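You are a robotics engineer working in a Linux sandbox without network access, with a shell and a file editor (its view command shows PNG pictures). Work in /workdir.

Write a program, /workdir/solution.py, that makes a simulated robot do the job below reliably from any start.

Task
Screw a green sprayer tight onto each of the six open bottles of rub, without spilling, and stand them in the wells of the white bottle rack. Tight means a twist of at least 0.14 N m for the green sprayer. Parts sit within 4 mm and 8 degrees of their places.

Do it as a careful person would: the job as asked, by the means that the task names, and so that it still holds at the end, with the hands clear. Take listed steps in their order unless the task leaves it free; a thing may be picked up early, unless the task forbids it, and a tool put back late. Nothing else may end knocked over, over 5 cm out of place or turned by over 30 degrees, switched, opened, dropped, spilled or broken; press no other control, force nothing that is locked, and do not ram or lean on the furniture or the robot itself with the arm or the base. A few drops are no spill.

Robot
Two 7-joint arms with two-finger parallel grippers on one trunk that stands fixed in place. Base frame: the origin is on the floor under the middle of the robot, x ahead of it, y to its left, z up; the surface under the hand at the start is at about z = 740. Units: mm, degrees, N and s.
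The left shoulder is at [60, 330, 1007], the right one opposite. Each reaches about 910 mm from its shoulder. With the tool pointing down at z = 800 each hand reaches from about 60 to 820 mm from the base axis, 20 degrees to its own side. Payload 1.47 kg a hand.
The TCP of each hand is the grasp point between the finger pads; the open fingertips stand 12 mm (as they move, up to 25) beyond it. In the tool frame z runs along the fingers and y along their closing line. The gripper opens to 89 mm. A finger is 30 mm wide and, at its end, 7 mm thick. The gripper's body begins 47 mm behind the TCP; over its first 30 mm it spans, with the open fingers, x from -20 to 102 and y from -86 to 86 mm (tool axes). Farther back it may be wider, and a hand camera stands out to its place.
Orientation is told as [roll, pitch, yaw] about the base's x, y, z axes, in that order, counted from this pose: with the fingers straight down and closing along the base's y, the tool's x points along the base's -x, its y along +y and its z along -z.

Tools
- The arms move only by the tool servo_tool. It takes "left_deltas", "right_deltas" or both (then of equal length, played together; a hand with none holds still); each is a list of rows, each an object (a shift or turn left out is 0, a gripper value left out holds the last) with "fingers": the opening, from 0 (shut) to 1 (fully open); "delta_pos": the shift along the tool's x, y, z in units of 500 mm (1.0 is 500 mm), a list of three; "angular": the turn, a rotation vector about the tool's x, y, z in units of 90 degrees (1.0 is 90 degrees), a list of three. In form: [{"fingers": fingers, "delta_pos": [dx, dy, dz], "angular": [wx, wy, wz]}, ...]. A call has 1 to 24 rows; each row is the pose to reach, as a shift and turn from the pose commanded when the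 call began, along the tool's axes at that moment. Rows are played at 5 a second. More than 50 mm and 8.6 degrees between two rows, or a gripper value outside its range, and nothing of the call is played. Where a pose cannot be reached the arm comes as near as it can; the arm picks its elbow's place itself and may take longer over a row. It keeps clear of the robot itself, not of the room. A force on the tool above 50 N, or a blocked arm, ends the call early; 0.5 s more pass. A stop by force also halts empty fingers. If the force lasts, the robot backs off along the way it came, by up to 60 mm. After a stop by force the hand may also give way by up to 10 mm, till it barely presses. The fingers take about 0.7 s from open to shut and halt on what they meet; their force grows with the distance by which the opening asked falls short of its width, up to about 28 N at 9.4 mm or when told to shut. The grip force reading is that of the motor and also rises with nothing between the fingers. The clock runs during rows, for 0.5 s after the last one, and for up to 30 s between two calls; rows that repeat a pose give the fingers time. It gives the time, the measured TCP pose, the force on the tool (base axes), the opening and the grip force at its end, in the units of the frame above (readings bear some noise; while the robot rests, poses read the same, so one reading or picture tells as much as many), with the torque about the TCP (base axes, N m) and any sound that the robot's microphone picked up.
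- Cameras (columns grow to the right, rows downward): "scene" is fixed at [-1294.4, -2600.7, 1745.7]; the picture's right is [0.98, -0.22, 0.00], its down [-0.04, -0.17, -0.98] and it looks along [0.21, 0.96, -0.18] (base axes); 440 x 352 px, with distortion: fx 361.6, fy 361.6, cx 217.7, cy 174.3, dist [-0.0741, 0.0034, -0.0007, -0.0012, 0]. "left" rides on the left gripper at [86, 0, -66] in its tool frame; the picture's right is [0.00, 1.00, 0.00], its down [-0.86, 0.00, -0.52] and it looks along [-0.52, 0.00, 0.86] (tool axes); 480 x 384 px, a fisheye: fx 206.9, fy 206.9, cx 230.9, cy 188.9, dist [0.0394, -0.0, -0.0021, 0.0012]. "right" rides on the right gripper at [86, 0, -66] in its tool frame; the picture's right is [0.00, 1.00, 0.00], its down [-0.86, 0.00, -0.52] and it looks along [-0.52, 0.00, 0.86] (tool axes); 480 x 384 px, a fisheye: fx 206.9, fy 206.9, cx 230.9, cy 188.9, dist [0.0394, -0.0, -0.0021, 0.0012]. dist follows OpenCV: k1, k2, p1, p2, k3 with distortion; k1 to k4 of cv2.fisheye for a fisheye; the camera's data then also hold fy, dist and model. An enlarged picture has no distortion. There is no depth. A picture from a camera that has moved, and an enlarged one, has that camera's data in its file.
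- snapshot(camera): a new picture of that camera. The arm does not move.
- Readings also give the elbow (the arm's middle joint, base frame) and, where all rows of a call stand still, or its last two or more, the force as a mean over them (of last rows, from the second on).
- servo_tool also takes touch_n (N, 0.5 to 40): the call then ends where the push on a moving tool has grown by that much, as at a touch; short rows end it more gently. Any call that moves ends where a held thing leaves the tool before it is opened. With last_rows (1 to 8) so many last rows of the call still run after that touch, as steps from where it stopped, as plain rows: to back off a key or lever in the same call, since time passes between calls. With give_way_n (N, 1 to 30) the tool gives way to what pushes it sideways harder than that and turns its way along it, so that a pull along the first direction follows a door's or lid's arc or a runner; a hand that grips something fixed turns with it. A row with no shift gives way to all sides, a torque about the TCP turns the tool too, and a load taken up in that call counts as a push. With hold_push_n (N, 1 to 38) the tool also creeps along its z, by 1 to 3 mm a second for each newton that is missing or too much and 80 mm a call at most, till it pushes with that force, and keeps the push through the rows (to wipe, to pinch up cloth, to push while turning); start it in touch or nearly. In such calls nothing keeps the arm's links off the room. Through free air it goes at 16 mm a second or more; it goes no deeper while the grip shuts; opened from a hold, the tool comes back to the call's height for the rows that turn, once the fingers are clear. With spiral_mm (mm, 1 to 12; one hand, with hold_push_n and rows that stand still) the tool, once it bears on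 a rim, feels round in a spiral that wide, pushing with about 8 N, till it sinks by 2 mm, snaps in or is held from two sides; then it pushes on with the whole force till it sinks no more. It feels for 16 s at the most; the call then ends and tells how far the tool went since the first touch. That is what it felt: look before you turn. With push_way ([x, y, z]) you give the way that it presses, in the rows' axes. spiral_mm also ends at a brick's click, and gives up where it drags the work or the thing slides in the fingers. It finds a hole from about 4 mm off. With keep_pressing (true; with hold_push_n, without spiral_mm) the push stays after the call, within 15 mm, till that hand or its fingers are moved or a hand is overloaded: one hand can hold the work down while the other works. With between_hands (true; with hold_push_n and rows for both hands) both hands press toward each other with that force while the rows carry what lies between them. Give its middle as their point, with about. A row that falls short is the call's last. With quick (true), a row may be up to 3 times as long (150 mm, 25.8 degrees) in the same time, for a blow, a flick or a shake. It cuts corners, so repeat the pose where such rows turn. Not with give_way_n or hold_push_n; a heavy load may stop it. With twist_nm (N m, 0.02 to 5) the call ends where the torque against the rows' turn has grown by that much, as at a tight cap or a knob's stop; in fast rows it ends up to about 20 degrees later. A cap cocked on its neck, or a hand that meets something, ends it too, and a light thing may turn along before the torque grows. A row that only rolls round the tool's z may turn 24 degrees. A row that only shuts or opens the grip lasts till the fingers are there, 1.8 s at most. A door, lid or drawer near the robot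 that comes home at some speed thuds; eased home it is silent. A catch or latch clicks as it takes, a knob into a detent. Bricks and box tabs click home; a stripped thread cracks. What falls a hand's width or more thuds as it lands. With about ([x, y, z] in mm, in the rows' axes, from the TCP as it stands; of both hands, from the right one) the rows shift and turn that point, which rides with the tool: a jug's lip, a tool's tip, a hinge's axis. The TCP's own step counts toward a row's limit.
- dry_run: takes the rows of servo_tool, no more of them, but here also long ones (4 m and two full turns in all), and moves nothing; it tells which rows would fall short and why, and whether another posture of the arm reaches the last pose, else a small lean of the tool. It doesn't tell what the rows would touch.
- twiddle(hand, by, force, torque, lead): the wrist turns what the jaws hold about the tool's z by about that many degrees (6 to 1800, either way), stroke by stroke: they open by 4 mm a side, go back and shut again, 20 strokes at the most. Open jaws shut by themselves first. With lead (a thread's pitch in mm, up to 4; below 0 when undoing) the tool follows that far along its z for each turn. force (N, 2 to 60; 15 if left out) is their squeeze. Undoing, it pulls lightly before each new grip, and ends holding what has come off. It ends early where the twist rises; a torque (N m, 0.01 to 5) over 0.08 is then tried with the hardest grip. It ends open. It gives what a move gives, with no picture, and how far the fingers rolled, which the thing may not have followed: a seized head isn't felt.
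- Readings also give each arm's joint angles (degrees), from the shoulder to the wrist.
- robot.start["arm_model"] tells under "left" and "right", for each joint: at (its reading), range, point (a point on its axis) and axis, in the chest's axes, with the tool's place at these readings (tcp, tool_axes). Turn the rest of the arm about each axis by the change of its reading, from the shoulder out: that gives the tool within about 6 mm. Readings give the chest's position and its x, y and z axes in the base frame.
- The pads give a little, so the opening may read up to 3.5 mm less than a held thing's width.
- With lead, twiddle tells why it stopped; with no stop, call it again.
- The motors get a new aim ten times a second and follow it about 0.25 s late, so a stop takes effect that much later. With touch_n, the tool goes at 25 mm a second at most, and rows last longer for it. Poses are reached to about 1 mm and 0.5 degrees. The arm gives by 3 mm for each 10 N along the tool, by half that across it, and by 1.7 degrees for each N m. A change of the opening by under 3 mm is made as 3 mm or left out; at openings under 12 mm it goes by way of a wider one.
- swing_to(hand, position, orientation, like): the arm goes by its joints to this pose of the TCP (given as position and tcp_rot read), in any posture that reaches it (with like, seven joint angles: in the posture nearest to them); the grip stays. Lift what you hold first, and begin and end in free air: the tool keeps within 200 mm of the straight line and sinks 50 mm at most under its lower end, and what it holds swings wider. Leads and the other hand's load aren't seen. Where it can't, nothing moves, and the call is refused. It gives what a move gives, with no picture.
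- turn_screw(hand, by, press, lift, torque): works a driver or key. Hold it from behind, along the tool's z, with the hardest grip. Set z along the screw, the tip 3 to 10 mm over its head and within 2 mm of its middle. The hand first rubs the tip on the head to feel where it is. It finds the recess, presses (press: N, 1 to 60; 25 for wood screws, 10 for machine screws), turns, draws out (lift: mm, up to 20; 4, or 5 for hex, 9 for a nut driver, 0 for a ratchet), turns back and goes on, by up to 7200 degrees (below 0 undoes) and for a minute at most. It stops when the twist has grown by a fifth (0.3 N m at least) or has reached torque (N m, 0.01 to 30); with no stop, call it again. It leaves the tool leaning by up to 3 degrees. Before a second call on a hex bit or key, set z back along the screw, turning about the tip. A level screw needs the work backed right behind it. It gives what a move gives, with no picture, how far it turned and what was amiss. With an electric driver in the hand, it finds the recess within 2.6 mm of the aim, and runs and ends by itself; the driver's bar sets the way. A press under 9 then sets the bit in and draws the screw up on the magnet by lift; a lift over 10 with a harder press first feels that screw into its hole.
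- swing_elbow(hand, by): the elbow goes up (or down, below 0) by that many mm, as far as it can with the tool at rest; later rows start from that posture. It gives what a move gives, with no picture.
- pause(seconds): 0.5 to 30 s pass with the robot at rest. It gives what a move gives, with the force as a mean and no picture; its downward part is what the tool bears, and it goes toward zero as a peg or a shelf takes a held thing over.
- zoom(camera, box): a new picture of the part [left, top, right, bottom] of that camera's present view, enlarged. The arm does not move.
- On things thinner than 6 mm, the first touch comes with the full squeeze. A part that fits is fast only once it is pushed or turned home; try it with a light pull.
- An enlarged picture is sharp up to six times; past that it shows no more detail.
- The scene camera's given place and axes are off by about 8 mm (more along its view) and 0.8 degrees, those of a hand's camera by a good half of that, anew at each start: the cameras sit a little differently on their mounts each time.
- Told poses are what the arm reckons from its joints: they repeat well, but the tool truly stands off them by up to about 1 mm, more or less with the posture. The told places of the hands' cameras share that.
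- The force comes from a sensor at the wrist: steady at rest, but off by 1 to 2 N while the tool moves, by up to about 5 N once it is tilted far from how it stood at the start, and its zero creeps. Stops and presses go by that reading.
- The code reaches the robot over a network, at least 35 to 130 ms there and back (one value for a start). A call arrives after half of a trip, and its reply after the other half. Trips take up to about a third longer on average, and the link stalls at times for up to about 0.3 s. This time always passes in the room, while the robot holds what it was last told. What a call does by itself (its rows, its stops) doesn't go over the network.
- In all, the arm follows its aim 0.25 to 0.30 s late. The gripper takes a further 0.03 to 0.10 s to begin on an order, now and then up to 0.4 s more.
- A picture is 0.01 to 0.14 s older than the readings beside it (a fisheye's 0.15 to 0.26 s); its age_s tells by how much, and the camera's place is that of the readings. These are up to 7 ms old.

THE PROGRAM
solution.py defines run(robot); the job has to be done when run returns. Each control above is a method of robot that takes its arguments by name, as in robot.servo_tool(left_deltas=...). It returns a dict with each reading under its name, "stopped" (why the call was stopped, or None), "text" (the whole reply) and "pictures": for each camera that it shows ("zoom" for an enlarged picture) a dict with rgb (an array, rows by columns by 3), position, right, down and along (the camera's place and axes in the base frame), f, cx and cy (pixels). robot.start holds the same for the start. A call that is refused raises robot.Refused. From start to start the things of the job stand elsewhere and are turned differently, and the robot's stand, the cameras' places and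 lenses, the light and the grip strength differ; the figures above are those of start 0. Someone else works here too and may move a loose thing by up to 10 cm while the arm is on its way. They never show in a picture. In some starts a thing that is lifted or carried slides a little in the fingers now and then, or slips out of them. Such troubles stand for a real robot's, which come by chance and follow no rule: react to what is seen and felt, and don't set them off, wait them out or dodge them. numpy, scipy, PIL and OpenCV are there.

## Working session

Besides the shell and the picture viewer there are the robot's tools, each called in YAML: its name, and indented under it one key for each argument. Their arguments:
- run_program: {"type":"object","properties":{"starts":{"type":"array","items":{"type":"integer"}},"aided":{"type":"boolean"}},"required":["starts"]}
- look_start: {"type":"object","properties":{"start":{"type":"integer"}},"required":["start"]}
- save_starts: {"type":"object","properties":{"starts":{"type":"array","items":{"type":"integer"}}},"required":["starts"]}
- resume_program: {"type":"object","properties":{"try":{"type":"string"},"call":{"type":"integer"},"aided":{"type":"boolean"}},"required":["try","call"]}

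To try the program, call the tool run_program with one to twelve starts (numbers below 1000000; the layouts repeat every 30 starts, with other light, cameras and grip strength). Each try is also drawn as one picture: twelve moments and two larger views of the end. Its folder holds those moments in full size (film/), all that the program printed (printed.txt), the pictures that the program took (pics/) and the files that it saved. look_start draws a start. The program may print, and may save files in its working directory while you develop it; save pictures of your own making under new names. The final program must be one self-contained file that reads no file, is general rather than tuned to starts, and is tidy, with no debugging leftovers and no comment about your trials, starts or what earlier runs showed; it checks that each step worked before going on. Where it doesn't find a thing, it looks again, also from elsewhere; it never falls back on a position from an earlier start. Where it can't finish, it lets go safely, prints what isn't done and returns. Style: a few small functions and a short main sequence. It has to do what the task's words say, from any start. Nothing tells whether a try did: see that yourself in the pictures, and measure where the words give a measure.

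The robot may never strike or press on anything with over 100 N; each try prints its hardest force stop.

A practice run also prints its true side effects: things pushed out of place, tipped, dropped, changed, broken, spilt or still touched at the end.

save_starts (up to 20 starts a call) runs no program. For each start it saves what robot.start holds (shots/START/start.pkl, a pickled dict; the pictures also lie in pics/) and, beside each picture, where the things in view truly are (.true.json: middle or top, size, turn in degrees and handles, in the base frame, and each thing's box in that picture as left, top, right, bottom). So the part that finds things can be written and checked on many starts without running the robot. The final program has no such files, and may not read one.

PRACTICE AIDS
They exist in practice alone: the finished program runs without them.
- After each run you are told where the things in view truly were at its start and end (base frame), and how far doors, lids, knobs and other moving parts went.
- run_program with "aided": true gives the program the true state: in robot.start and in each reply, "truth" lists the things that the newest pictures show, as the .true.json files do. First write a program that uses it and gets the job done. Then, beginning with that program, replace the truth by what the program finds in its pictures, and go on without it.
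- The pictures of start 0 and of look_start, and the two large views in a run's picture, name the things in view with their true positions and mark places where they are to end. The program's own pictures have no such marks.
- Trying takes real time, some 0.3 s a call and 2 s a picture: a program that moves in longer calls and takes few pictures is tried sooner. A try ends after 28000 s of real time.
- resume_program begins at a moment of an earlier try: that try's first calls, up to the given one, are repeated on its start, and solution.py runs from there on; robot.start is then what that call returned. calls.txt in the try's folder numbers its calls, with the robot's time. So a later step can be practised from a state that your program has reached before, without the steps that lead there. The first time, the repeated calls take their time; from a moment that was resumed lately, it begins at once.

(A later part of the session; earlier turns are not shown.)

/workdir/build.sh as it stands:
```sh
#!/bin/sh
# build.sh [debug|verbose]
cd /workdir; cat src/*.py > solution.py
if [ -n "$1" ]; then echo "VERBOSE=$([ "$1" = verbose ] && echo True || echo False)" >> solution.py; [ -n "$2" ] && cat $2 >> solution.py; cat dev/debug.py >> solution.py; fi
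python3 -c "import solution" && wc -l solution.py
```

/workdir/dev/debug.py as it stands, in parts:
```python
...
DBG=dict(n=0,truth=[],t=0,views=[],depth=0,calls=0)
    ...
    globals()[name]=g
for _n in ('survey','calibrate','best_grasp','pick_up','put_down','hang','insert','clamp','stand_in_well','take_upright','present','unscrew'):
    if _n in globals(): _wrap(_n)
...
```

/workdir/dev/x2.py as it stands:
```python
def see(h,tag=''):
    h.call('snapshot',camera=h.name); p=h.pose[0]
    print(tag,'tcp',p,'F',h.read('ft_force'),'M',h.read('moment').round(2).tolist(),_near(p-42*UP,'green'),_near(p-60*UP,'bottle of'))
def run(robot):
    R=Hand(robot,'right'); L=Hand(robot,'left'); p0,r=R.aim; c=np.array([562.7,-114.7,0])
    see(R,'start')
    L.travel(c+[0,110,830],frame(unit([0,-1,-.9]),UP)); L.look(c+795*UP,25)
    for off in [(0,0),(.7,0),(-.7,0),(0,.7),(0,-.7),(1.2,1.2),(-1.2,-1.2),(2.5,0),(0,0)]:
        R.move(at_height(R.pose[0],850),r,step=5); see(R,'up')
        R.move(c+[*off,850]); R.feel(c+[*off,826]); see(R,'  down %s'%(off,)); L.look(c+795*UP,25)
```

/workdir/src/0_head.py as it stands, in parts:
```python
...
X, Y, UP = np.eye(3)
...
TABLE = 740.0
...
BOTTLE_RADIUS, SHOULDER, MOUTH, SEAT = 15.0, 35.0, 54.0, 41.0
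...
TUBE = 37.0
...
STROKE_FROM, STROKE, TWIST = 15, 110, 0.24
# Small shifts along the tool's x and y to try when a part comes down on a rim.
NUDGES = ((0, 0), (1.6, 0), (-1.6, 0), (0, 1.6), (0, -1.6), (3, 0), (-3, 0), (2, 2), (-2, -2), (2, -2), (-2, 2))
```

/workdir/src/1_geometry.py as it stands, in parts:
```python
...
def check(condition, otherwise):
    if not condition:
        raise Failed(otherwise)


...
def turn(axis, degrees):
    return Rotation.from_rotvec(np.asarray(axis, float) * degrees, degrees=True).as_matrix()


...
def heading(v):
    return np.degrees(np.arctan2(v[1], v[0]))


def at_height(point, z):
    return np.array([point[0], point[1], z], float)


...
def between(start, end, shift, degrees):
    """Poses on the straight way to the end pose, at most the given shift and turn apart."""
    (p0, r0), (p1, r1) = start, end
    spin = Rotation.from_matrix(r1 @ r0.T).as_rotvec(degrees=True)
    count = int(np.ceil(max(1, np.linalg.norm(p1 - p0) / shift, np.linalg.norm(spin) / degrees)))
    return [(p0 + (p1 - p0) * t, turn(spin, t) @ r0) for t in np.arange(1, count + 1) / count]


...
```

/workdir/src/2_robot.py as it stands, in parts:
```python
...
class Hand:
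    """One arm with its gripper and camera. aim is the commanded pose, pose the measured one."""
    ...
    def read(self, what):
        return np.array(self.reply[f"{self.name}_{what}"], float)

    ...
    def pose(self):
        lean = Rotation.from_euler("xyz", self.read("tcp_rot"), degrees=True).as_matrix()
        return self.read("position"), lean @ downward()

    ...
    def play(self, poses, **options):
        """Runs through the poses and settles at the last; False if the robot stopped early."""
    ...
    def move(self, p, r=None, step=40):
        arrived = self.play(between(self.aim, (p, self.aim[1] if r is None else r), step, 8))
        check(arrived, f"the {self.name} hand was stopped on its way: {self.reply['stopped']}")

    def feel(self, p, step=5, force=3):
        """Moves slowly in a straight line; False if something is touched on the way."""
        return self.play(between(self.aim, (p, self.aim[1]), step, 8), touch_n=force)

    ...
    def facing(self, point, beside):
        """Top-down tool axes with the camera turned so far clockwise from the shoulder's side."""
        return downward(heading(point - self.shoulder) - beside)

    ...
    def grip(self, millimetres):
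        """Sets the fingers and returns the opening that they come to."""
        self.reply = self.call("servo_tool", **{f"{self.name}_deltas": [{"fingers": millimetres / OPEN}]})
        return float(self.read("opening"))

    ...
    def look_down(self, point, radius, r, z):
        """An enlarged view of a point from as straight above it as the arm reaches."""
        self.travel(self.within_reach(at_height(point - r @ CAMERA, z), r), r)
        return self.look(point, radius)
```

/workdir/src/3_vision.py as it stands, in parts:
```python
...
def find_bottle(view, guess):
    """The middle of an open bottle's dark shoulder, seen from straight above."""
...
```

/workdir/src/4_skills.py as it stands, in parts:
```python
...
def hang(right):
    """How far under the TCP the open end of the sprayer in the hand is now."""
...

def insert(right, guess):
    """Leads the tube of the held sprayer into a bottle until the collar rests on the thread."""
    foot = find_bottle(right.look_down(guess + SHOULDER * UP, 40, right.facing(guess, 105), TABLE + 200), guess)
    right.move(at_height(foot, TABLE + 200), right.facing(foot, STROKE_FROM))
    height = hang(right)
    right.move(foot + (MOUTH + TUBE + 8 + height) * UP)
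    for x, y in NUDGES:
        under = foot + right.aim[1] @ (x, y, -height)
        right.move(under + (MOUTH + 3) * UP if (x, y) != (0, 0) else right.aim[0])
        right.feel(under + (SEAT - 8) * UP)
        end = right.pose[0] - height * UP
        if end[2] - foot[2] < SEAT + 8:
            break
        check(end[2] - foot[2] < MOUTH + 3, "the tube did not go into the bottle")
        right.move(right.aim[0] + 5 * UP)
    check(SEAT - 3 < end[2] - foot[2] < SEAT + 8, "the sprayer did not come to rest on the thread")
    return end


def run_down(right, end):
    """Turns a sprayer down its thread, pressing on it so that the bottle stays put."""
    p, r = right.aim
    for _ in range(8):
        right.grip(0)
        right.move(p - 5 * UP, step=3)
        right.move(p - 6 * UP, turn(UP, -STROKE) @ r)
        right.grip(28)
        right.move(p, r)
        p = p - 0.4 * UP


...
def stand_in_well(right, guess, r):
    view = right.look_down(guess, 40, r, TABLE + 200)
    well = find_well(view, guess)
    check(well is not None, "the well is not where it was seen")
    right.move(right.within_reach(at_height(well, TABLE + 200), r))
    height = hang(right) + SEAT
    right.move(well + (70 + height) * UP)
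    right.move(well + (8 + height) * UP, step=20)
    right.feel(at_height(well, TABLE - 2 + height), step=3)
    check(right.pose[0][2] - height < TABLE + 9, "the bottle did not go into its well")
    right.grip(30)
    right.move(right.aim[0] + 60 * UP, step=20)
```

View /workdir/pics/m.png

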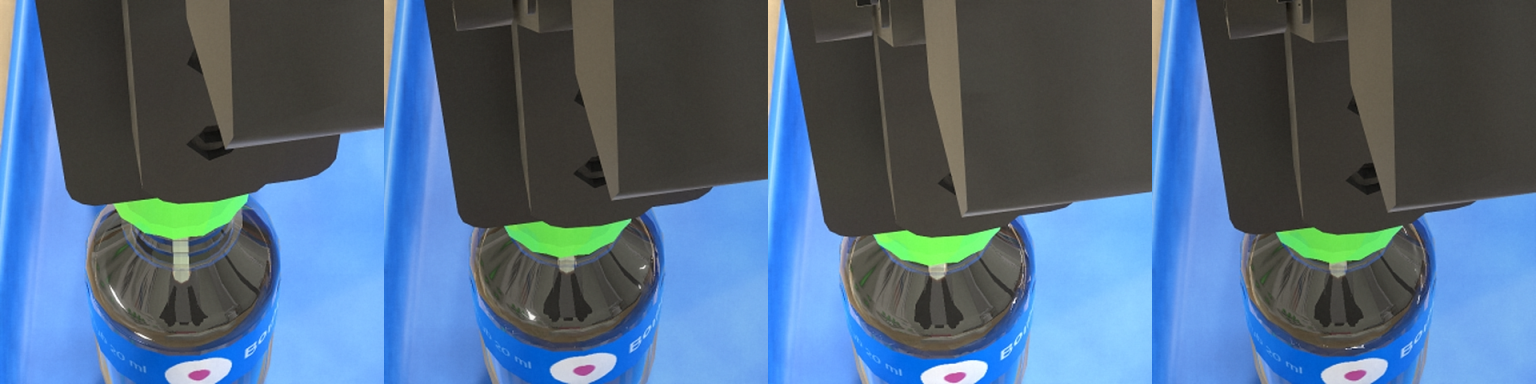

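```bash
cd /workdir
python3 - <<'EOF'
import re
p='src/0_head.py'; s=open(p).read()
s=s[:s.index('# Small shifts along')]+'''# Level shifts, about 1 mm apart and ever farther out, to try when a part comes down on a rim.
NUDGES = [0.56 * np.sqrt(n) * np.array([np.cos(2.4 * n), np.sin(2.4 * n), 0]) for n in range(30)]


'''
open(p,'w').write(s)
p='src/4_skills.py'; s=open(p).read()
a=s.index('def insert('); b=s.index('def run_down(')
s=s[:a]+'''def tap_home(hand, rim, depth, spacing):
    """Lowers the TCP from over a rim point; while it lands on the rim, lifts it and tries a little aside."""
    r = hand.aim[1]
    for nudge in NUDGES + NUDGES:
        over = rim + spacing * nudge + 3 * UP
        hand.play([(over, r)] * 2 + between((over, r), (over - (depth + 6) * UP, r), 4, 8), touch_n=3)
        sunk = rim[2] - hand.pose[0][2]
        if abs(sunk) > 4:
            return sunk
    return 0


def insert(right, guess):
    """Leads the tube of the held sprayer into a bottle until the collar rests on the thread."""
    foot = find_bottle(right.look_down(guess + SHOULDER * UP, 40, right.facing(guess, 105), TABLE + 200), guess)
    right.move(at_height(foot, TABLE + 200), right.facing(foot, STROKE_FROM))
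    height = hang(right)
    right.move(foot + (MOUTH + TUBE + 8 + height) * UP)
    check(right.feel(foot + (MOUTH + 3 + height) * UP), "the tube did not go into the bottle")
    sunk = tap_home(right, foot + (MOUTH - 2 + height) * UP, 9, 0.75)
    check(4 < sunk < 11, "the sprayer did not come to rest on the thread")
    return right.pose[0] - height * UP


'''+s[b:]
s=s.replace('''    right.move(well + (8 + height) * UP, step=20)
    right.feel(at_height(well, TABLE - 2 + height), step=3)
    check(right.pose[0][2] - height < TABLE + 9, "the bottle did not go into its well")
''','''    right.move(well + (8 + height) * UP, step=20)
    check(10 < tap_home(right, well + height * UP, 21, 1.2) < 23, "the bottle did not go into its well")
''')
open(p,'w').write(s)
EOF
sed -i "s/'take_upright','present'/'take_upright','tap_home','find_well_','present'/" dev/debug.py
./build.sh verbose
```

```text
908 solution.py
```

run_program:
  starts: [3]
  aided: true

```text
start 3: the program ran to its end; ended at 1463 s after 835 calls; force stops 0; side effects: none; picture: runs/021_start3/film.png
truly, at the start (base frame, mm): white bottle rack middle [530.0, 43.0, 750.0], turned -89.0 degrees; open bottle of rub middle [441.0, -167.0, 771.0], turned -46.0 degrees; open bottle of rub middle [501.0, -170.0, 771.0], turned 1.0 degrees; open bottle of rub middle [561.0, -173.0, 771.0], turned 48.0 degrees; open bottle of rub middle [444.0, -109.0, 771.0], turned 95.0 degrees; open bottle of rub middle [504.0, -112.0, 771.0], turned 142.0 degrees; open bottle of rub middle [564.0, -115.0, 771.0], turned -171.0 degrees; green sprayer middle [472.0, 274.0, 752.0], turned 102.0 degrees; green sprayer middle [423.0, 139.0, 752.0], turned 163.0 degrees; green sprayer middle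 [434.0, 2.0, 752.0], turned 51.0 degrees; green sprayer middle [663.0, 329.0, 752.0], turned 74.0 degrees; green sprayer middle [564.0, 362.0, 752.0], turned -139.0 degrees; green sprayer middle [646.0, 48.0, 752.0], turned 31.0 degrees; pink sprayer holder middle [555.0, 245.0, 764.0], turned -90.0 degrees; small blue tray middle [502.0, -141.0, 747.0], turned -93.0 degrees; capping leaflet middle [784.0, 24.0, 873.0], turned -82.0 degrees
truly, at the end (base frame, mm): white bottle rack middle [530.0, 43.0, 750.0], turned -89.0 degrees; open bottle of rub middle [443.0, -165.0, 771.0], turned -46.0 degrees; open bottle of rub middle [555.0, 95.0, 773.0], turned -58.0 degrees; open bottle of rub middle [558.0, -9.0, 773.0], turned -14.0 degrees; open bottle of rub middle [505.0, 42.0, 773.0], turned 20.0 degrees; open bottle of rub middle [503.0, 95.0, 773.0], turned 73.0 degrees; open bottle of rub middle [556.0, 44.0, 773.0], turned 121.0 degrees; green sprayer middle [556.0, 44.0, 787.0], turned 4.0 degrees; green sprayer middle [555.0, 95.0, 787.0], turned -66.0 degrees; green sprayer middle [558.0, -9.0, 787.0], turned -58.0 degrees; green sprayer middle [505.0, 42.0, 787.0], turned -56.0 degrees; green sprayer middle [503.0, 95.0, 787.0], turned -69.0 degrees; green sprayer middle [646.0, 48.0, 752.0], turned 31.0 degrees; pink sprayer holder middle [555.0, 245.0, 764.0], turned -90.0 degrees; small blue tray middle [504.0, -140.0, 747.0], turned -93.0 degrees; capping leaflet middle [784.0, 24.0, 873.0], turned -82.0 degrees
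76 left servo_tool stop:   [400.3, 15.9, 951.2] F [-0.6, -0.1, -0.2] op 50.4
  c766-777 t1367 clamp -> None
  c782-782 t1376 fit_sprayer -> ([399.2   9.2 974.4],[0.003, 0.016, 1.0]) | true [400.0, 8.0, 973.0] tilt 0
      c783 right [398.7, 10.9, 1039.1] F [-0.2, -0.4, 1.0] M [0.04, -0.02, 0.01] op 88.8 oMz 0.13
      c784 right [398.6, 9.9, 1039.3] F [-0.3, -0.3, 0.8] M [0.03, -0.04, 0.01] op 30.1 oMz 0.14
      c785 right servo_tool stop:   [398.8, 9.4, 1001.2] F [-0.2, -0.1, 0.9] op 30.1
      c785 right [398.8, 9.4, 1001.2] F [-0.2, -0.1, 0.9] M [0.0, -0.02, 0.02] op 30.1 oMz 0.13
      c786 right [399.2, 8.9, 1001.4] F [1.3, -2.1, 1.2] M [-0.04, -0.03, 0.01] op 20.3 oMz 0.11
  c782-786 t1382 take_upright -> None
      c787 right [399.2, 8.9, 1001.2] F [0.1, -2.1, 1.1] M [-0.05, -0.05, 0.09] op 20.3 oMz 0.04
      c788 right [399.3, 8.9, 1001.1] F [-0.1, -2.3, 1.1] M [-0.09, -0.02, 0.12] op 20.3 oMz 0.04
      c789 right [399.3, 8.9, 1001.2] F [0.0, -2.6, 1.2] M [-0.03, -0.01, 0.15] op 20.3 oMz 0.02
      c790 right [399.2, 9.3, 1001.0] F [0.1, -2.9, 0.9] M [-0.11, 0.01, 0.33] op 20.3 oMz -0.2
      c791 right [399.3, 9.8, 1001.3] F [-0.2, -0.4, 0.9] M [0.04, -0.03, 0.01] op 30.1 oMz 0.12
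  c782-791 t1387 tighten -> None
      c794 right servo_tool stop:   [399.1, 9.7, 1001.3] F [-0.2, -0.3, 1.0] op 30.1
  c791-795 t1394 take_upright -> None
  c805-805 t1408 fit_sprayer -> ([503.9  42.9 912.7],[-0.003, 0.001, 1.0]) | true [504.0, 42.0, 911.0] tilt 0
  c804-805 t1408 hang -> 27.39
      c808 right servo_tool stop: stopped in row 8 (right hand): the force on the tool changed by as much as was asked; the   [504.1, 42.8, 816.2] F [-0.2, -0.1, 1.2] op 20.0
  c807-808 t1413 tap_home -> 13.19
  c800-810 t1416 stand_in_well -> None
  c815-833 t1456 survey -> Scene(rack [530.  44.] b1 lying [[656, 40, 751], [532, 62, 751]] up [[558, -6], [558, 44], [506, 44], [556, 96], [502, 96]])
  !! c833-835 t1462 pick_up(left,[532.  62. 751.]) failed: the sprayer is not where it was seen
Traceback (most recent call last):
  File "solution.py", line 633, in pick_up
    end, axis = find_lying_sprayer(above, guess)
                ~~~~~~~~~~~~~~~~~~^^^^^^^^^^^^^^
  File "solution.py", line 484, in find_lying_sprayer
    check(scores[cell] > 0.5, "the sprayer is not where it was seen")
    ~~~~~^^^^^^^^^^^^^^^^^^^^^^^^^^^^^^^^^^^^^^^^^^^^^^^^^^^^^^^^^^^^
  File "solution.py", line 54, in check
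    raise Failed(otherwise)
<run_path>.Failed: the sprayer is not where it was seen
```

```bash
cd /workdir; grep -v "^      c[0-9]* \(right\|left\) \[" runs/021_start3/printed.txt | grep -v "servo_tool stop:   " | cut -c1-190 | sed 's/stopped in row \([0-9]*\).*asked; the/T\1/' | head -120
```

```text
  c6-24 t42 survey -> Scene(rack [530.  46.] b6 lying [[458, 274, 751], [660, 42, 751], [444, 14, 751], [656, 344, 751], [420, 156, 751], [550, 368, 761]] up [])
  c24-43 t75 calibrate -> None
  c43-62 t105 calibrate -> None
  c64-64 t111 fit_sprayer -> ([423.8 141.8 752.4],[-0.246, 0.961, -0.127]) | true [423.0, 139.0, 752.0] tilt 97
  c64-64 t111 best_grasp -> ((-2,30,0,0,1),4)
  c68-68 t117 fit_sprayer -> ([423.7 141.8 751.2],[-0.249, 0.959, -0.132]) | true [423.0, 139.0, 752.0] tilt 97
  c62-72 t124 pick_up -> ([-2.  -0.  16.3],[-0.991, -0.0, 0.132],True)
  c72-76 t131 present -> None
  c83-83 t141 fit_sprayer -> ([399.7  76.7 974.8],[-0.001, 0.009, 1.0]) | true [400.0, 76.0, 973.0] tilt 1
  c83-87 t147 take_upright -> None
  c93-93 t156 find_bottle -> [ 499.8 -169.1  744. ] | true [501.0, -170.0, 771.0] tilt 0
  c95-95 t159 fit_sprayer -> ([ 499.7 -167.7  898.1],[0.003, 0.009, 1.0]) | true [500.0, -169.0, 897.0] tilt 0
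  c94-95 t159 hang -> 42.17
      c98 right servo_tool stop: T6   [500.2, -168.7, 832.6] F [-0.3, -0.4, 0.6] op 16.0
  c97-98 t165 tap_home -> 5.57
  c90-98 t165 insert -> [ 500.2 -168.7  790.4]
  c98-138 t254 run_down -> None
  c143-143 t262 fit_sprayer -> ([ 501.9 -166.2  786.7],[-0.003, 0.001, 1.0]) | true [503.0, -167.0, 785.0] tilt 0
  c143-147 t268 take_upright -> None
  c154-154 t276 fit_sprayer -> ([399.1  76.6 974.9],[-0.01, 0.018, 1.0]) | true [400.0, 76.0, 973.0] tilt 0
  c153-154 t276 hang -> 26.44
  c147-158 t284 clamp -> None
  c163-163 t293 fit_sprayer -> ([399.7  76.9 974.6],[-0.003, -0.007, 1.0]) | true [400.0, 76.0, 973.0] tilt 0
  c163-167 t300 take_upright -> None
  c163-172 t305 tighten -> None
  c172-176 t312 take_upright -> None
  c186-186 t325 fit_sprayer -> ([553.7  97.3 914.3],[0.007, 0.007, 1.0]) | true [554.0, 96.0, 913.0] tilt 0
  c185-186 t325 hang -> 26.53
      c189 right servo_tool stop: T8   [554.5, 96.5, 815.6] F [0.2, -0.1, 0.4] op 20.3
  c188-189 t331 tap_home -> 12.93
  c181-191 t334 stand_in_well -> None
  c196-214 t375 survey -> Scene(rack [530.  44.] b5 lying [[458, 272, 751], [658, 40, 751], [444, 14, 751], [654, 340, 751], [550, 368, 751]] up [[556, 96]])
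  c216-216 t381 fit_sprayer -> ([471.5 273.9 752.4],[-0.982, -0.142, -0.124]) | true [472.0, 274.0, 752.0] tilt 97
  c216-216 t381 best_grasp -> ((-2,30,0,0,1),4)
  c220-220 t386 fit_sprayer -> ([471.3 274.5 751.4],[-0.981, -0.141, -0.133]) | true [472.0, 274.0, 752.0] tilt 97
  c214-224 t393 pick_up -> ([-2.   0.  16.1],[-0.991, 0.0, 0.133],True)
  c224-228 t399 present -> None
  c235-235 t409 fit_sprayer -> ([399.5  79.5 975.6],[-0.004, 0.011, 1.0]) | true [400.0, 79.0, 974.0] tilt 0
  c235-239 t414 take_upright -> None
  c245-245 t421 find_bottle -> [ 563.2 -113.7  744. ] | true [564.0, -115.0, 771.0] tilt 0
  c247-247 t425 fit_sprayer -> ([ 563.6 -113.   898.3],[-0.005, 0.014, 1.0]) | true [564.0, -114.0, 897.0] tilt 0
  c246-247 t425 hang -> 41.63
      c250 right servo_tool stop: T6   [563.3, -113.3, 832.2] F [-0.1, -0.4, 0.5] op 16.3
  c249-250 t431 tap_home -> 5.43
  c242-250 t431 insert -> [ 563.3 -113.3  790.6]
  c250-290 t520 run_down -> None
  c295-295 t528 fit_sprayer -> ([ 566.  -113.6  786.8],[-0.006, -0.0, 1.0]) | true [567.0, -115.0, 786.0] tilt 0
  c295-299 t534 take_upright -> None
  c306-306 t542 fit_sprayer -> ([399.8  78.7 975.9],[-0.007, 0.016, 1.0]) | true [401.0, 78.0, 975.0] tilt 0
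  c305-306 t542 hang -> 26.77
  c299-310 t549 clamp -> None
  c315-315 t558 fit_sprayer -> ([399.2  79.1 975.3],[0.0, -0.005, 1.0]) | true [400.0, 78.0, 974.0] tilt 0
  c315-319 t565 take_upright -> None
  c315-324 t570 tighten -> None
  c324-328 t577 take_upright -> None
  c338-338 t591 fit_sprayer -> ([555.   45.  912.2],[0.002, 0.002, 1.0]) | true [556.0, 44.0, 911.0] tilt 1
  c337-338 t591 hang -> 27.57
      c341 right servo_tool stop: T8   [555.1, 44.9, 816.1] F [-0.2, -0.4, 0.7] op 20.3
  c340-341 t596 tap_home -> 13.47
  c333-343 t599 stand_in_well -> None
  c348-366 t641 survey -> Scene(rack [530.  44.] b4 lying [[656, 40, 751], [654, 340, 751], [444, 14, 751], [550, 366, 751]] up [[558, 44], [556, 96]])
  c368-368 t647 fit_sprayer -> ([564.  363.4 752.5],[-0.948, 0.292, -0.129]) | true [564.0, 362.0, 752.0] tilt 97
  c368-368 t647 best_grasp -> ((-2,27,0,0,1),4)
  c372-372 t652 fit_sprayer -> ([563.9 363.4 751.9],[-0.944, 0.298, -0.143]) | true [564.0, 362.0, 752.0] tilt 97
  c366-376 t660 pick_up -> ([-2.   0.  15.6],[-0.99, -0.0, 0.143],True)
  c376-381 t667 present -> None
  c388-388 t677 fit_sprayer -> ([399.5  78.8 975.8],[-0.0, 0.039, 0.999]) | true [400.0, 78.0, 974.0] tilt 1
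  c388-392 t683 take_upright -> None
  c398-398 t692 find_bottle -> [ 503.7 -110.7  744. ] | true [504.0, -112.0, 771.0] tilt 0
  c400-400 t695 fit_sprayer -> ([ 503.5 -109.6  897.6],[-0.001, 0.003, 1.0]) | true [504.0, -110.0, 896.0] tilt 1
  c399-400 t695 hang -> 42.54
      c403 right servo_tool stop: T5   [504.3, -110.8, 839.5] F [-0.3, -0.2, 0.4] op 16.0
      c404 right servo_tool stop: T5   [503.2, -110.2, 839.6] F [-0.1, -0.1, 0.9] op 16.0
      c405 right servo_tool stop: T6   [503.8, -111.3, 833.0] F [0.0, 0.0, 0.9] op 16.0
  c402-405 t704 tap_home -> 5.54
  c395-405 t704 insert -> [ 503.8 -111.3  790.5]
  c405-445 t793 run_down -> None
  c450-450 t801 fit_sprayer -> ([ 506.7 -111.4  786.8],[0.008, 0.002, 1.0]) | true [508.0, -113.0, 785.0] tilt 0
  c450-454 t807 take_upright -> None
  c461-461 t816 fit_sprayer -> ([399.7  79.6 975.3],[-0.005, 0.009, 1.0]) | true [401.0, 79.0, 974.0] tilt 0
  c460-461 t816 hang -> 27.03
  c454-465 t823 clamp -> None
  c470-470 t831 fit_sprayer -> ([399.7  79.4 975.2],[0.003, 0.01, 1.0]) | true [400.0, 78.0, 974.0] tilt 0
  c470-474 t838 take_upright -> None
  c470-480 t845 tighten -> None
  c480-484 t852 take_upright -> None
  c494-494 t865 fit_sprayer -> ([501.3  95.4 913.3],[-0.003, 0.005, 1.0]) | true [502.0, 94.0, 912.0] tilt 1
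  c493-494 t865 hang -> 26.27
      c497 right servo_tool stop: T8   [501.8, 95.9, 815.4] F [-0.2, -0.1, 1.1] op 20.0
  c496-497 t871 tap_home -> 12.87
  c489-499 t873 stand_in_well -> None
  c504-522 t914 survey -> Scene(rack [530.  44.] b3 lying [[658, 40, 751], [444, 14, 751], [654, 342, 751]] up [[502, 96], [558, 44], [556, 96]])
  c524-524 t920 fit_sprayer -> ([436.1   4.  752.5],[0.694, 0.709, -0.126]) | true [434.0, 2.0, 752.0] tilt 97
  c524-524 t920 best_grasp -> ((-2,30,0,0,1),4)
  c528-528 t926 fit_sprayer -> ([436.    4.1 752.1],[0.69, 0.711, -0.133]) | true [434.0, 2.0, 752.0] tilt 97
  c522-532 t933 pick_up -> ([-2.  -0.  15.4],[-0.991, -0.0, 0.133],True)
  c532-537 t941 present -> None
  c544-544 t950 fit_sprayer -> ([399.4  80.5 973.7],[-0.006, 0.021, 1.0]) | true [400.0, 80.0, 972.0] tilt 0
  c544-548 t956 take_upright -> None
  c554-554 t963 find_bottle -> [ 560.  -171.6  744. ] | true [562.0, -173.0, 771.0] tilt 0
  c556-556 t966 fit_sprayer -> ([ 559.8 -170.5  898.2],[-0.005, -0.0, 1.0]) | true [560.0, -171.0, 897.0] tilt 1
  c555-556 t966 hang -> 42.41
      c559 right servo_tool stop: T5   [560.7, -171.1, 839.6] F [-0.3, 0.1, 1.1] op 16.3
      c560 right servo_tool stop: T5   [559.6, -171.3, 839.6] F [-0.1, 0.1, 0.5] op 16.3
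      c561 right servo_tool stop: T5   [560.0, -172.4, 839.5] F [-0.2, 0.0, 1.2] op 16.3
      c562 right servo_tool stop: T5   [560.1, -171.0, 839.4] F [-0.1, 0.1, 1.3] op 16.3
      c563 right servo_tool stop: T5   [559.8, -172.0, 839.6] F [-0.1, 0.1, 0.5] op 16.3
      c564 right servo_tool stop: T6   [560.0, -172.4, 832.9] F [0.0, 0.1, 1.3] op 16.3
  c558-564 t980 tap_home -> 5.51
  c551-564 t980 insert -> [ 560.  -172.4  790.5]
  c564-604 t1069 run_down -> None
  c609-609 t1077 fit_sprayer -> ([ 562.2 -171.1  786.6],[0.008, -0.001, 1.0]) | true [563.0, -172.0, 786.0] tilt 0
  c609-613 t1083 take_upright -> None
  c620-620 t1091 fit_sprayer -> ([398.7  81.4 975.4],[-0.011, 0.016, 1.0]) | true [400.0, 81.0, 974.0] tilt 0
  c619-620 t1091 hang -> 25.77
  c613-624 t1098 clamp -> None
  c629-629 t1107 fit_sprayer -> ([399.2  82.1 974. ],[0.001, 0.01, 1.0]) | true [400.0, 81.0, 972.0] tilt 0
  c629-633 t1114 take_upright -> None
  c629-638 t1119 tighten -> None
  c638-642 t1126 take_upright -> None
```

View /workdir/runs/021_start3/film.png

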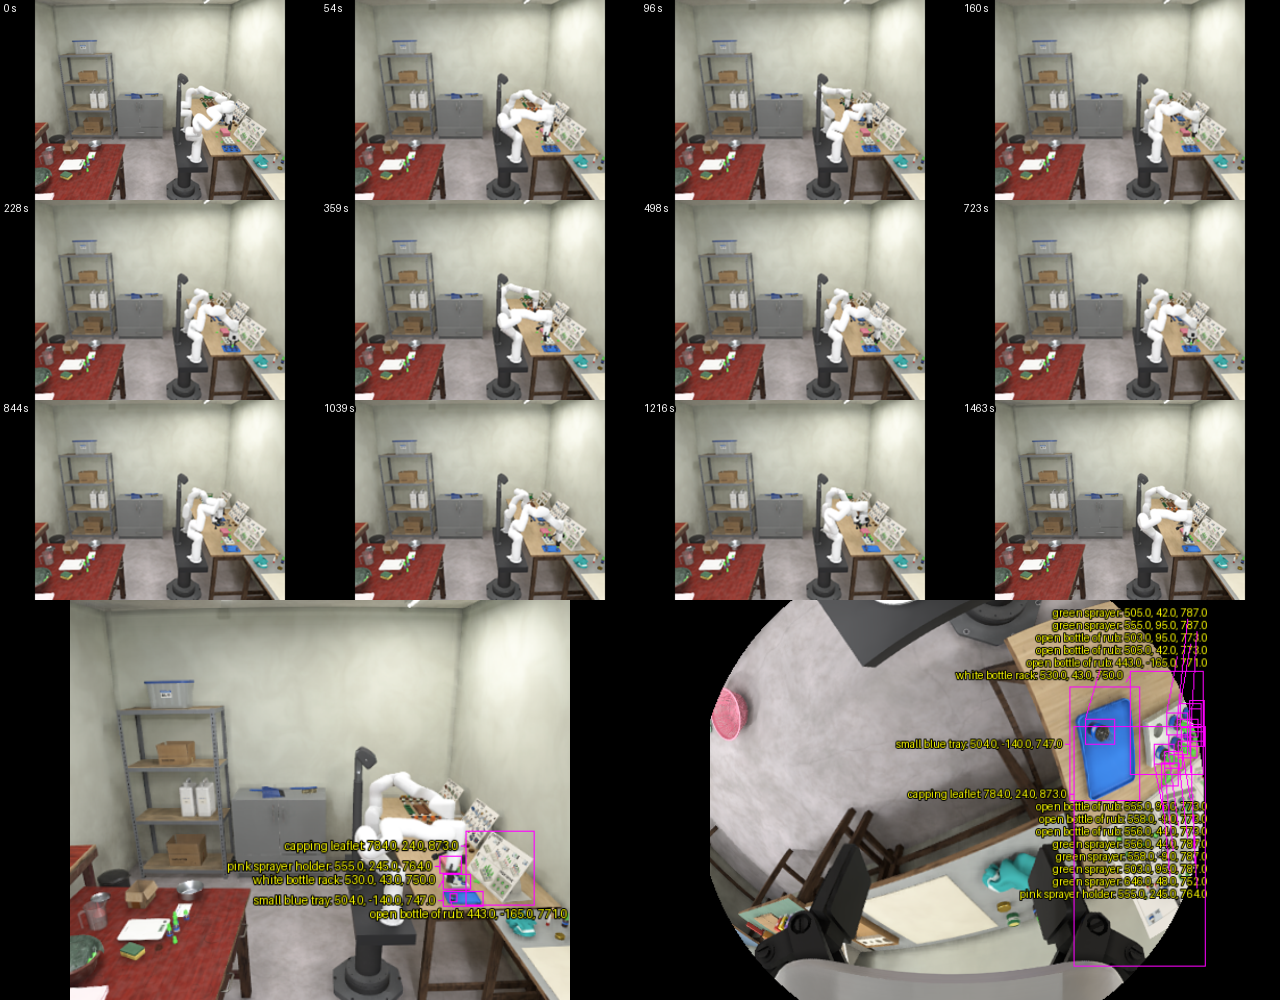

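```bash
cd /workdir; awk '/c90-98/{f=1} f{print} /c98-138/{exit}' runs/021_start3/printed.txt | cut -c7-110; grep -B7 "tighten ->" runs/021_start3/printed.txt | grep -v "take_up" | cut -c7-110 | head -44
```

```text
98 t165 insert -> [ 500.2 -168.7  790.4]
c99 right [500.2, -168.7, 832.7] F [-0.2, -0.6, 0.6] M [0.06, -0.02, 0.0] op 16.0 oMz 0.06
c100 right [501.4, -168.3, 832.5] F [-2.2, -0.7, 8.6] M [0.03, 0.08, 0.0] op 16.0 oMz 0.05
c101 right [502.0, -168.1, 831.5] F [-1.0, -1.0, 8.0] M [-0.04, 0.07, 0.01] op 16.0 oMz 0.07
c102 right [502.0, -168.2, 831.7] F [-0.2, -0.3, 0.1] M [0.03, -0.03, 0.0] op 28.0 oMz 0.05
c103 right [500.0, -168.9, 832.7] F [-0.3, -0.2, 0.2] M [0.01, -0.04, 0.01] op 28.0 oMz 0.07
c104 right [500.0, -169.1, 832.6] F [-0.3, -0.3, 0.1] M [0.03, -0.04, 0.0] op 16.0 oMz 0.09
c105 right [501.3, -168.3, 832.2] F [-1.8, -1.5, 8.6] M [-0.09, 0.11, -0.02] op 16.0 oMz 0.07
c106 right [502.6, -167.2, 831.8] F [0.7, -0.2, 8.2] M [0.02, -0.08, 0.01] op 16.0 oMz 0.1
c107 right [502.3, -167.0, 832.0] F [-0.1, -0.2, 0.3] M [0.02, -0.02, 0.0] op 28.0 oMz 0.07
c108 right [499.8, -168.8, 832.6] F [-0.1, -0.3, 0.1] M [0.03, -0.02, 0.0] op 28.0 oMz 0.12
c109 right [499.8, -168.8, 832.5] F [-0.3, -0.2, 0.3] M [0.03, -0.04, 0.0] op 16.0 oMz 0.07
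c110 right [501.2, -168.3, 832.2] F [-2.5, -0.6, 8.9] M [0.01, 0.08, 0.0] op 16.0 oMz 0.08
c111 right [503.4, -167.9, 831.6] F [1.5, 0.2, 7.8] M [-0.03, -0.13, 0.02] op 16.0 oMz 0.1
c112 right [503.2, -168.0, 831.8] F [-0.2, -0.2, 0.0] M [0.03, -0.03, 0.01] op 28.0 oMz 0.11
c113 right [499.8, -168.6, 831.7] F [-0.1, -0.3, 0.0] M [0.04, -0.02, 0.01] op 28.0 oMz 0.1
c114 right [499.8, -168.6, 831.6] F [-0.1, -0.2, 0.0] M [0.03, -0.01, 0.0] op 16.3 oMz 0.09
c115 right [501.4, -168.4, 831.4] F [-1.9, -0.4, 8.1] M [0.02, 0.07, 0.01] op 16.3 oMz 0.12
c116 right [503.1, -168.7, 830.5] F [0.5, -0.5, 7.0] M [-0.09, -0.15, 0.01] op 16.3 oMz 0.07
c117 right [502.9, -169.0, 830.7] F [-0.1, -0.2, 0.3] M [0.03, -0.02, 0.01] op 28.0 oMz 0.1
c118 right [500.1, -168.5, 830.9] F [-0.2, 0.0, 0.0] M [0.01, -0.04, 0.0] op 28.0 oMz 0.09
c119 right [500.3, -168.6, 831.1] F [0.1, 0.1, 0.2] M [0.0, 0.0, 0.0] op 16.3 oMz 0.1
c120 right [501.4, -168.5, 830.7] F [-2.0, -1.0, 8.9] M [0.0, 0.14, 0.01] op 16.3 oMz 0.07
c121 right [503.0, -167.4, 830.4] F [-0.1, 0.5, 9.1] M [0.03, -0.08, 0.02] op 16.3 oMz 0.1
c122 right [502.7, -167.5, 830.6] F [-0.2, -0.2, 0.0] M [0.02, -0.02, 0.0] op 28.0 oMz 0.09
c123 right [500.0, -168.9, 831.1] F [0.1, -0.1, 0.2] M [0.01, 0.0, 0.01] op 28.0 oMz 0.11
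c124 right [500.1, -168.7, 831.2] F [-0.1, -0.2, 0.2] M [0.02, -0.02, 0.01] op 16.3 oMz 0.11
c125 right [501.5, -168.3, 830.7] F [-2.2, -0.2, 8.5] M [-0.05, 0.11, -0.01] op 16.3 oMz 0.11
c126 right [503.2, -168.9, 830.7] F [0.4, -1.8, 9.9] M [-0.11, 0.07, 0.02] op 16.3 oMz 0.09
c127 right [503.0, -168.9, 830.9] F [-0.3, -0.2, -0.1] M [0.03, -0.04, 0.01] op 28.0 oMz 0.12
c128 right [499.9, -169.1, 830.4] F [-0.3, -0.2, 0.2] M [0.02, -0.04, 0.0] op 28.0 oMz 0.07
c129 right [499.8, -169.1, 830.4] F [-0.2, -0.1, 0.3] M [0.03, -0.02, 0.01] op 16.3 oMz 0.1
c130 right [501.4, -168.5, 830.0] F [-2.0, -1.4, 8.8] M [0.02, 0.14, 0.02] op 16.3 oMz 0.1
c131 right [503.4, -168.0, 830.1] F [1.2, 0.5, 8.1] M [-0.02, -0.14, 0.03] op 16.3 oMz 0.09
c132 right [503.2, -168.3, 830.3] F [-0.4, -0.2, 0.1] M [0.02, -0.05, 0.01] op 28.0 oMz 0.08
c133 right [499.8, -168.9, 830.3] F [-0.2, -0.3, 0.4] M [0.04, -0.03, 0.01] op 28.0 oMz 0.07
c134 right [499.9, -168.9, 830.2] F [-0.3, -0.1, 0.1] M [0.02, -0.04, 0.01] op 16.3 oMz 0.07
c135 right [500.9, -168.7, 829.7] F [-2.2, -1.2, 8.2] M [0.05, 0.12, 0.02] op 16.3 oMz 0.08
c136 right [503.2, -167.8, 829.8] F [1.0, 1.3, 7.7] M [0.11, -0.12, 0.02] op 16.3 oMz 0.08
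c137 right [503.2, -168.3, 830.0] F [-0.1, -0.3, 0.1] M [0.04, -0.01, 0.01] op 28.0 oMz 0.09
c138 right [500.0, -169.2, 829.5] F [-0.2, -0.3, 0.1] M [0.05, -0.02, 0.01] op 28.0 oMz 0.08
138 t254 run_down -> None
c167 right [399.6, 76.1, 1001.7] F [1.0, -1.6, 0.4] M [0.0, -0.03, 0.01] op 20.0 oMz 0.07
c168 right [399.5, 76.0, 1001.7] F [1.6, -1.8, 0.4] M [-0.06, -0.09, 0.07] op 20.0 oMz 0.04
c169 right [399.5, 75.7, 1001.5] F [0.8, -2.2, 0.3] M [0.0, -0.14, 0.12] op 20.0 oMz -0.02
c170 right [399.4, 76.0, 1001.5] F [0.8, -3.0, 0.5] M [-0.05, -0.08, 0.14] op 20.0 oMz 0.01
c171 right [399.4, 75.7, 1001.6] F [1.0, -2.9, 0.3] M [-0.06, -0.08, 0.33] op 20.0 oMz -0.2
c172 right [399.0, 76.2, 1001.7] F [0.2, -0.2, 0.1] M [0.02, 0.03, 0.0] op 30.4 oMz 0.1
-172 t305 tighten -> None

c319 right [400.0, 78.5, 1002.9] F [0.3, -1.1, 0.7] M [0.03, -0.04, 0.0] op 20.0 oMz 0.07
c320 right [400.2, 78.8, 1003.0] F [0.1, -1.9, 0.8] M [0.02, -0.03, 0.11] op 20.0 oMz 0.03
c321 right [400.0, 78.6, 1003.0] F [-0.2, -1.4, 0.5] M [0.02, -0.05, 0.17] op 20.0 oMz -0.08
c322 right [400.1, 78.5, 1002.7] F [-0.2, -1.9, 0.5] M [-0.06, -0.06, 0.23] op 20.0 oMz -0.15
c323 right [400.2, 78.7, 1003.0] F [-0.7, -2.2, 0.6] M [-0.01, -0.07, 0.26] op 20.0 oMz -0.17
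c324 right [400.3, 78.8, 1002.9] F [-0.4, -0.4, 0.6] M [0.05, -0.06, 0.0] op 30.4 oMz 0.07
-324 t570 tighten -> None

c475 right [400.7, 79.4, 1002.1] F [1.3, -0.9, 0.6] M [0.02, -0.1, 0.11] op 20.0 oMz 0.04
c476 right [400.5, 79.3, 1002.1] F [2.1, -1.0, 0.3] M [0.02, -0.05, 0.16] op 20.0 oMz -0.03
c477 right [400.9, 79.4, 1002.1] F [1.1, -1.3, 0.4] M [0.01, -0.05, 0.21] op 20.0 oMz -0.07
c478 right [400.7, 79.4, 1002.0] F [1.8, -1.7, 0.5] M [0.0, -0.04, 0.21] op 20.0 oMz -0.1
c479 right [400.6, 79.2, 1002.2] F [2.2, -2.5, 0.4] M [0.05, -0.06, 0.38] op 20.0 oMz -0.28
c480 right [400.7, 80.5, 1002.1] F [-0.3, -0.2, 0.6] M [0.02, -0.04, 0.01] op 30.4 oMz 0.13
-480 t845 tighten -> None

c633 right [399.5, 82.2, 999.7] F [1.3, -2.3, 0.8] M [-0.04, -0.07, 0.0] op 20.3 oMz 0.11
c634 right [399.2, 82.1, 999.9] F [1.6, -2.2, 0.7] M [-0.02, -0.02, 0.11] op 20.3 oMz 0.01
c635 right [399.4, 82.5, 1000.1] F [1.6, -1.7, 1.0] M [0.0, -0.01, 0.17] op 20.3 oMz -0.08
c636 right [399.3, 82.7, 1000.0] F [2.0, -2.7, 0.6] M [0.01, -0.05, 0.22] op 20.3 oMz -0.12
c637 right [399.1, 82.3, 999.9] F [2.3, -2.1, 0.6] M [0.0, -0.02, 0.24] op 20.3 oMz -0.16
c638 right [398.2, 83.5, 1000.1] F [-0.1, -0.1, 0.4] M [0.01, -0.01, 0.01] op 30.1 oMz 0.09
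-638 t1119 tighten -> None

c786 right [399.2, 8.9, 1001.4] F [1.3, -2.1, 1.2] M [-0.04, -0.03, 0.01] op 20.3 oMz 0.11
c787 right [399.2, 8.9, 1001.2] F [0.1, -2.1, 1.1] M [-0.05, -0.05, 0.09] op 20.3 oMz 0.04
c788 right [399.3, 8.9, 1001.1] F [-0.1, -2.3, 1.1] M [-0.09, -0.02, 0.12] op 20.3 oMz 0.04
c789 right [399.3, 8.9, 1001.2] F [0.0, -2.6, 1.2] M [-0.03, -0.01, 0.15] op 20.3 oMz 0.02
c790 right [399.2, 9.3, 1001.0] F [0.1, -2.9, 0.9] M [-0.11, 0.01, 0.33] op 20.3 oMz -0.2
c791 right [399.3, 9.8, 1001.3] F [-0.2, -0.4, 0.9] M [0.04, -0.03, 0.01] op 30.1 oMz 0.12
-791 t1387 tighten -> None
```

```bash
cd /workdir; grep -n "clamp ->\|tighten ->" runs/021_start3/printed.txt | head -3; sed -n '160,175p' runs/021_start3/calls.txt | cut -c1-150; cat > dev/x3.py <<'EOF'
def run(robot):
    R=Hand(robot,'right'); L=Hand(robot,'left'); DBG['verbose']=True
    p,r=R.aim
    for step,tw in ((2,.2),(2,.2),(1,.2),(1,.25),(1,.3)):
        R.grip(30); R.move(p,r); R.grip(0)
        ok=R.play([(p,turn(UP,-a)@r) for a in np.arange(1,23)*step],twist_nm=tw)
        print(step,tw,ok,R.reply['stopped'],'turned',heading(R.pose[1][:,0])-heading(r[:,0]))
EOF
./build.sh debug dev/x3.py
```

```text
67:  c147-158 t284 clamp -> None
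80:  c163-172 t305 tighten -> None
152:  c299-310 t549 clamp -> None
160 289.8 s servo_tool
161 289.9 s zoom
162 293.2 s servo_tool
163 293.3 s zoom
164 295.3 s servo_tool
165 296.5 s servo_tool
166 298.9 s servo_tool
167 300.0 s servo_tool
168 301.1 s servo_tool
169 302.1 s servo_tool
170 303.1 s servo_tool
171 304.2 s servo_tool
172 305.2 s servo_tool
173 308.1 s servo_tool
174 308.9 s servo_tool
175 311.4 s servo_tool
915 solution.py
```

resume_program:
  try: "021_start3"
  call: 166
  aided: true

```text
start 3: the program ran to its end; ended at 325 s after 22 calls; force stops 0; side effects: cap bottle is still touched; cap sprayer is still touched; picture: runs/022_start3/film.png
truly, at the start (base frame, mm): white bottle rack middle [530.0, 43.0, 750.0], turned -89.0 degrees; open bottle of rub middle [441.0, -167.0, 771.0], turned -46.0 degrees; open bottle of rub middle [501.0, -170.0, 771.0], turned 1.0 degrees; open bottle of rub middle [561.0, -173.0, 771.0], turned 48.0 degrees; open bottle of rub middle [444.0, -109.0, 771.0], turned 95.0 degrees; open bottle of rub middle [504.0, -112.0, 771.0], turned 142.0 degrees; open bottle of rub middle [564.0, -115.0, 771.0], turned -171.0 degrees; green sprayer middle [472.0, 274.0, 752.0], turned 102.0 degrees; green sprayer middle [423.0, 139.0, 752.0], turned 163.0 degrees; green sprayer middle [434.0, 2.0, 752.0], turned 51.0 degrees; green sprayer middle [663.0, 329.0, 752.0], turned 74.0 degrees; green sprayer middle [564.0, 362.0, 752.0], turned -139.0 degrees; green sprayer middle [646.0, 48.0, 752.0], turned 31.0 degrees; pink sprayer holder middle [555.0, 245.0, 764.0], turned -90.0 degrees; small blue tray middle [502.0, -141.0, 747.0], turned -93.0 degrees; capping leaflet middle [784.0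, 24.0, 873.0], turned -82.0 degrees
truly, at the end (base frame, mm): white bottle rack middle [530.0, 43.0, 750.0], turned -89.0 degrees; open bottle of rub middle [441.0, -167.0, 771.0], turned -46.0 degrees; open bottle of rub middle [398.0, 76.0, 959.0], turned -61.0 degrees; open bottle of rub middle [561.0, -173.0, 771.0], turned 48.0 degrees; open bottle of rub middle [444.0, -109.0, 771.0], turned 95.0 degrees; open bottle of rub middle [504.0, -112.0, 771.0], turned 142.0 degrees; open bottle of rub middle [564.0, -115.0, 771.0], turned -171.0 degrees; green sprayer middle [398.0, 76.0, 973.0], turned -69.0 degrees; green sprayer middle [434.0, 2.0, 752.0], turned 51.0 degrees; green sprayer middle [646.0, 48.0, 752.0], turned 31.0 degrees; pink sprayer holder middle [555.0, 245.0, 764.0], turned -90.0 degrees; small blue tray middle [503.0, -141.0, 747.0], turned -93.0 degrees; capping leaflet middle [784.0, 24.0, 873.0], turned -82.0 degrees
3 (right hand): the torque grew by the amount asked; the commanded pose is   [399.1, 76.0, 1001.8] F [-0.1, -0.3, 0.4] op 20.0
      c10 right [399.1, 76.0, 1001.8] F [-0.1, -0.3, 0.4] M [0.08, -0.03, 0.02] op 20.0 oMz 0.07
2 0.2 False stopped in row 3 (right hand): the torque grew by the amount asked; the commanded pose is now the measured one turned -2.200000000000017
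      c11 right [398.9, 76.0, 1001.9] F [-0.1, -0.5, 0.1] M [0.07, -0.02, 0.01] op 30.4 oMz 0.1
      c12 right [398.9, 76.1, 1001.9] F [-0.1, -0.4, 0.2] M [0.06, -0.02, 0.0] op 30.4 oMz 0.1
      c13 right [398.9, 76.1, 1001.9] F [-0.1, -0.4, 0.2] M [0.04, -0.02, 0.01] op 20.0 oMz 0.1
      c14 right servo_tool stop: stopped in row 3 (right hand): the torque grew by the amount asked; the commanded pose is   [398.7, 76.1, 1001.9] F [-0.1, -0.5, 0.3] op 20.0
      c14 right [398.7, 76.1, 1001.9] F [-0.1, -0.5, 0.3] M [0.06, 0.0, 0.1] op 20.0 oMz -0.04
1 0.2 False stopped in row 3 (right hand): the torque grew by the amount asked; the commanded pose is now the measured one turned -0.6999999999999886
      c15 right [398.4, 76.2, 1001.7] F [0.0, -0.4, 0.3] M [0.04, 0.0, 0.01] op 30.4 oMz 0.08
      c16 right [398.4, 76.2, 1001.7] F [0.1, -0.2, 0.3] M [0.02, 0.01, 0.01] op 30.4 oMz 0.08
      c17 right [399.3, 76.5, 1001.9] F [-0.1, -0.3, 0.2] M [0.07, -0.01, 0.0] op 20.0 oMz 0.11
      c18 right servo_tool stop: stopped in row 3 (right hand): the torque grew by the amount asked; the commanded pose is   [399.0, 76.5, 1001.7] F [-0.3, -0.4, 0.4] op 20.0
      c18 right [399.0, 76.5, 1001.7] F [-0.3, -0.4, 0.4] M [0.06, -0.04, 0.11] op 20.0 oMz -0.01
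1 0.25 False stopped in row 3 (right hand): the torque grew by the amount asked; the commanded pose is now the measured one turned -1.3000000000000114
      c19 right [398.9, 76.5, 1001.8] F [-0.1, -0.4, 0.3] M [0.05, -0.02, 0.01] op 30.4 oMz 0.09
      c20 right [398.9, 76.5, 1001.7] F [-0.1, -0.3, 0.2] M [0.04, -0.02, 0.0] op 30.4 oMz 0.12
      c21 right [398.9, 76.5, 1001.8] F [-0.1, -0.4, 0.4] M [0.05, -0.02, 0.01] op 20.0 oMz 0.09
      c22 right servo_tool stop: stopped in row 4 (right hand): the torque grew by the amount asked; the commanded pose is   [398.7, 76.4, 1001.6] F [-0.3, -0.2, 0.3] op 20.0
      c22 right [398.7, 76.4, 1001.6] F [-0.3, -0.2, 0.3] M [0.06, -0.03, 0.07] op 20.0 oMz 0.03
1 0.3 False stopped in row 4 (right hand): the torque grew by the amount asked; the commanded pose is now the measured one turned -1.200000000000017
```

```bash
cd /workdir; head -12 runs/022_start3/printed.txt | cut -c1-200
```

```text
      c3 right [399.1, 76.4, 1001.7] F [-0.2, -0.5, 0.3] M [0.07, -0.03, 0.01] op 30.1 oMz 0.09
      c4 right [399.1, 76.4, 1001.6] F [-0.1, -0.4, 0.2] M [0.05, -0.02, 0.01] op 30.1 oMz 0.12
      c5 right [399.5, 76.0, 1001.7] F [0.7, -1.6, 0.4] M [0.0, -0.08, 0.0] op 20.0 oMz 0.11
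      c6 right servo_tool stop: stopped in row 13 (right hand): the torque grew by the amount asked; the commanded pose is  [399.3, 75.9, 1001.5] F [0.2, -0.6, 0.1] op 20.0
      c6 right [399.3, 75.9, 1001.5] F [0.2, -0.6, 0.1] M [0.02, -0.01, -0.05] op 20.0 oMz 0.12
2 0.2 False stopped in row 13 (right hand): the torque grew by the amount asked; the commanded pose is now the measured one turned -21.099999999999994
      c7 right [399.2, 76.0, 1001.6] F [-0.3, -0.2, 0.2] M [0.03, -0.04, 0.01] op 30.4 oMz 0.1
      c8 right [399.3, 76.0, 1001.7] F [0.0, -0.2, 0.3] M [0.02, 0.0, 0.01] op 30.4 oMz 0.09
      c9 right [399.3, 76.0, 1001.7] F [0.1, -0.4, 0.2] M [0.04, -0.01, 0.01] op 20.0 oMz 0.1
      c10 right servo_tool stop: stopped in row 3 (right hand): the torque grew by the amount asked; the commanded pose is   [399.1, 76.0, 1001.8] F [-0.1, -0.3, 0.4] op 20.0
      c10 right [399.1, 76.0, 1001.8] F [-0.1, -0.3, 0.4] M [0.08, -0.03, 0.02] op 20.0 oMz 0.07
2 0.2 False stopped in row 3 (right hand): the torque grew by the amount asked; the commanded pose is now the measured one turned -2.200000000000017
```

```bash
cd /workdir; ls -l --time-style=full-iso runs/020_start3/printed.txt dev/x2.py dev/x3.py src/4_skills.py runs/021_start3/printed.txt runs/022_start3/printed.txt | cut -c25-; nproc; du -sh runs/021_start3 runs; df -h . | tail -1
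```

```text
   657 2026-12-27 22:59:09.573235299 +0000 dev/x2.py
   375 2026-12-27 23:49:48.718756234 +0000 dev/x3.py
  4482 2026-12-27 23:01:34.611335721 +0000 runs/020_start3/printed.txt
 40101 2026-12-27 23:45:35.791447121 +0000 runs/021_start3/printed.txt
  3535 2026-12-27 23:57:32.163477337 +0000 runs/022_start3/printed.txt
 10439 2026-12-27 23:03:24.086752331 +0000 src/4_skills.py
2
120M	runs/021_start3
997M	runs
/dev/vda        252G  2.5G   79G   4% /
```

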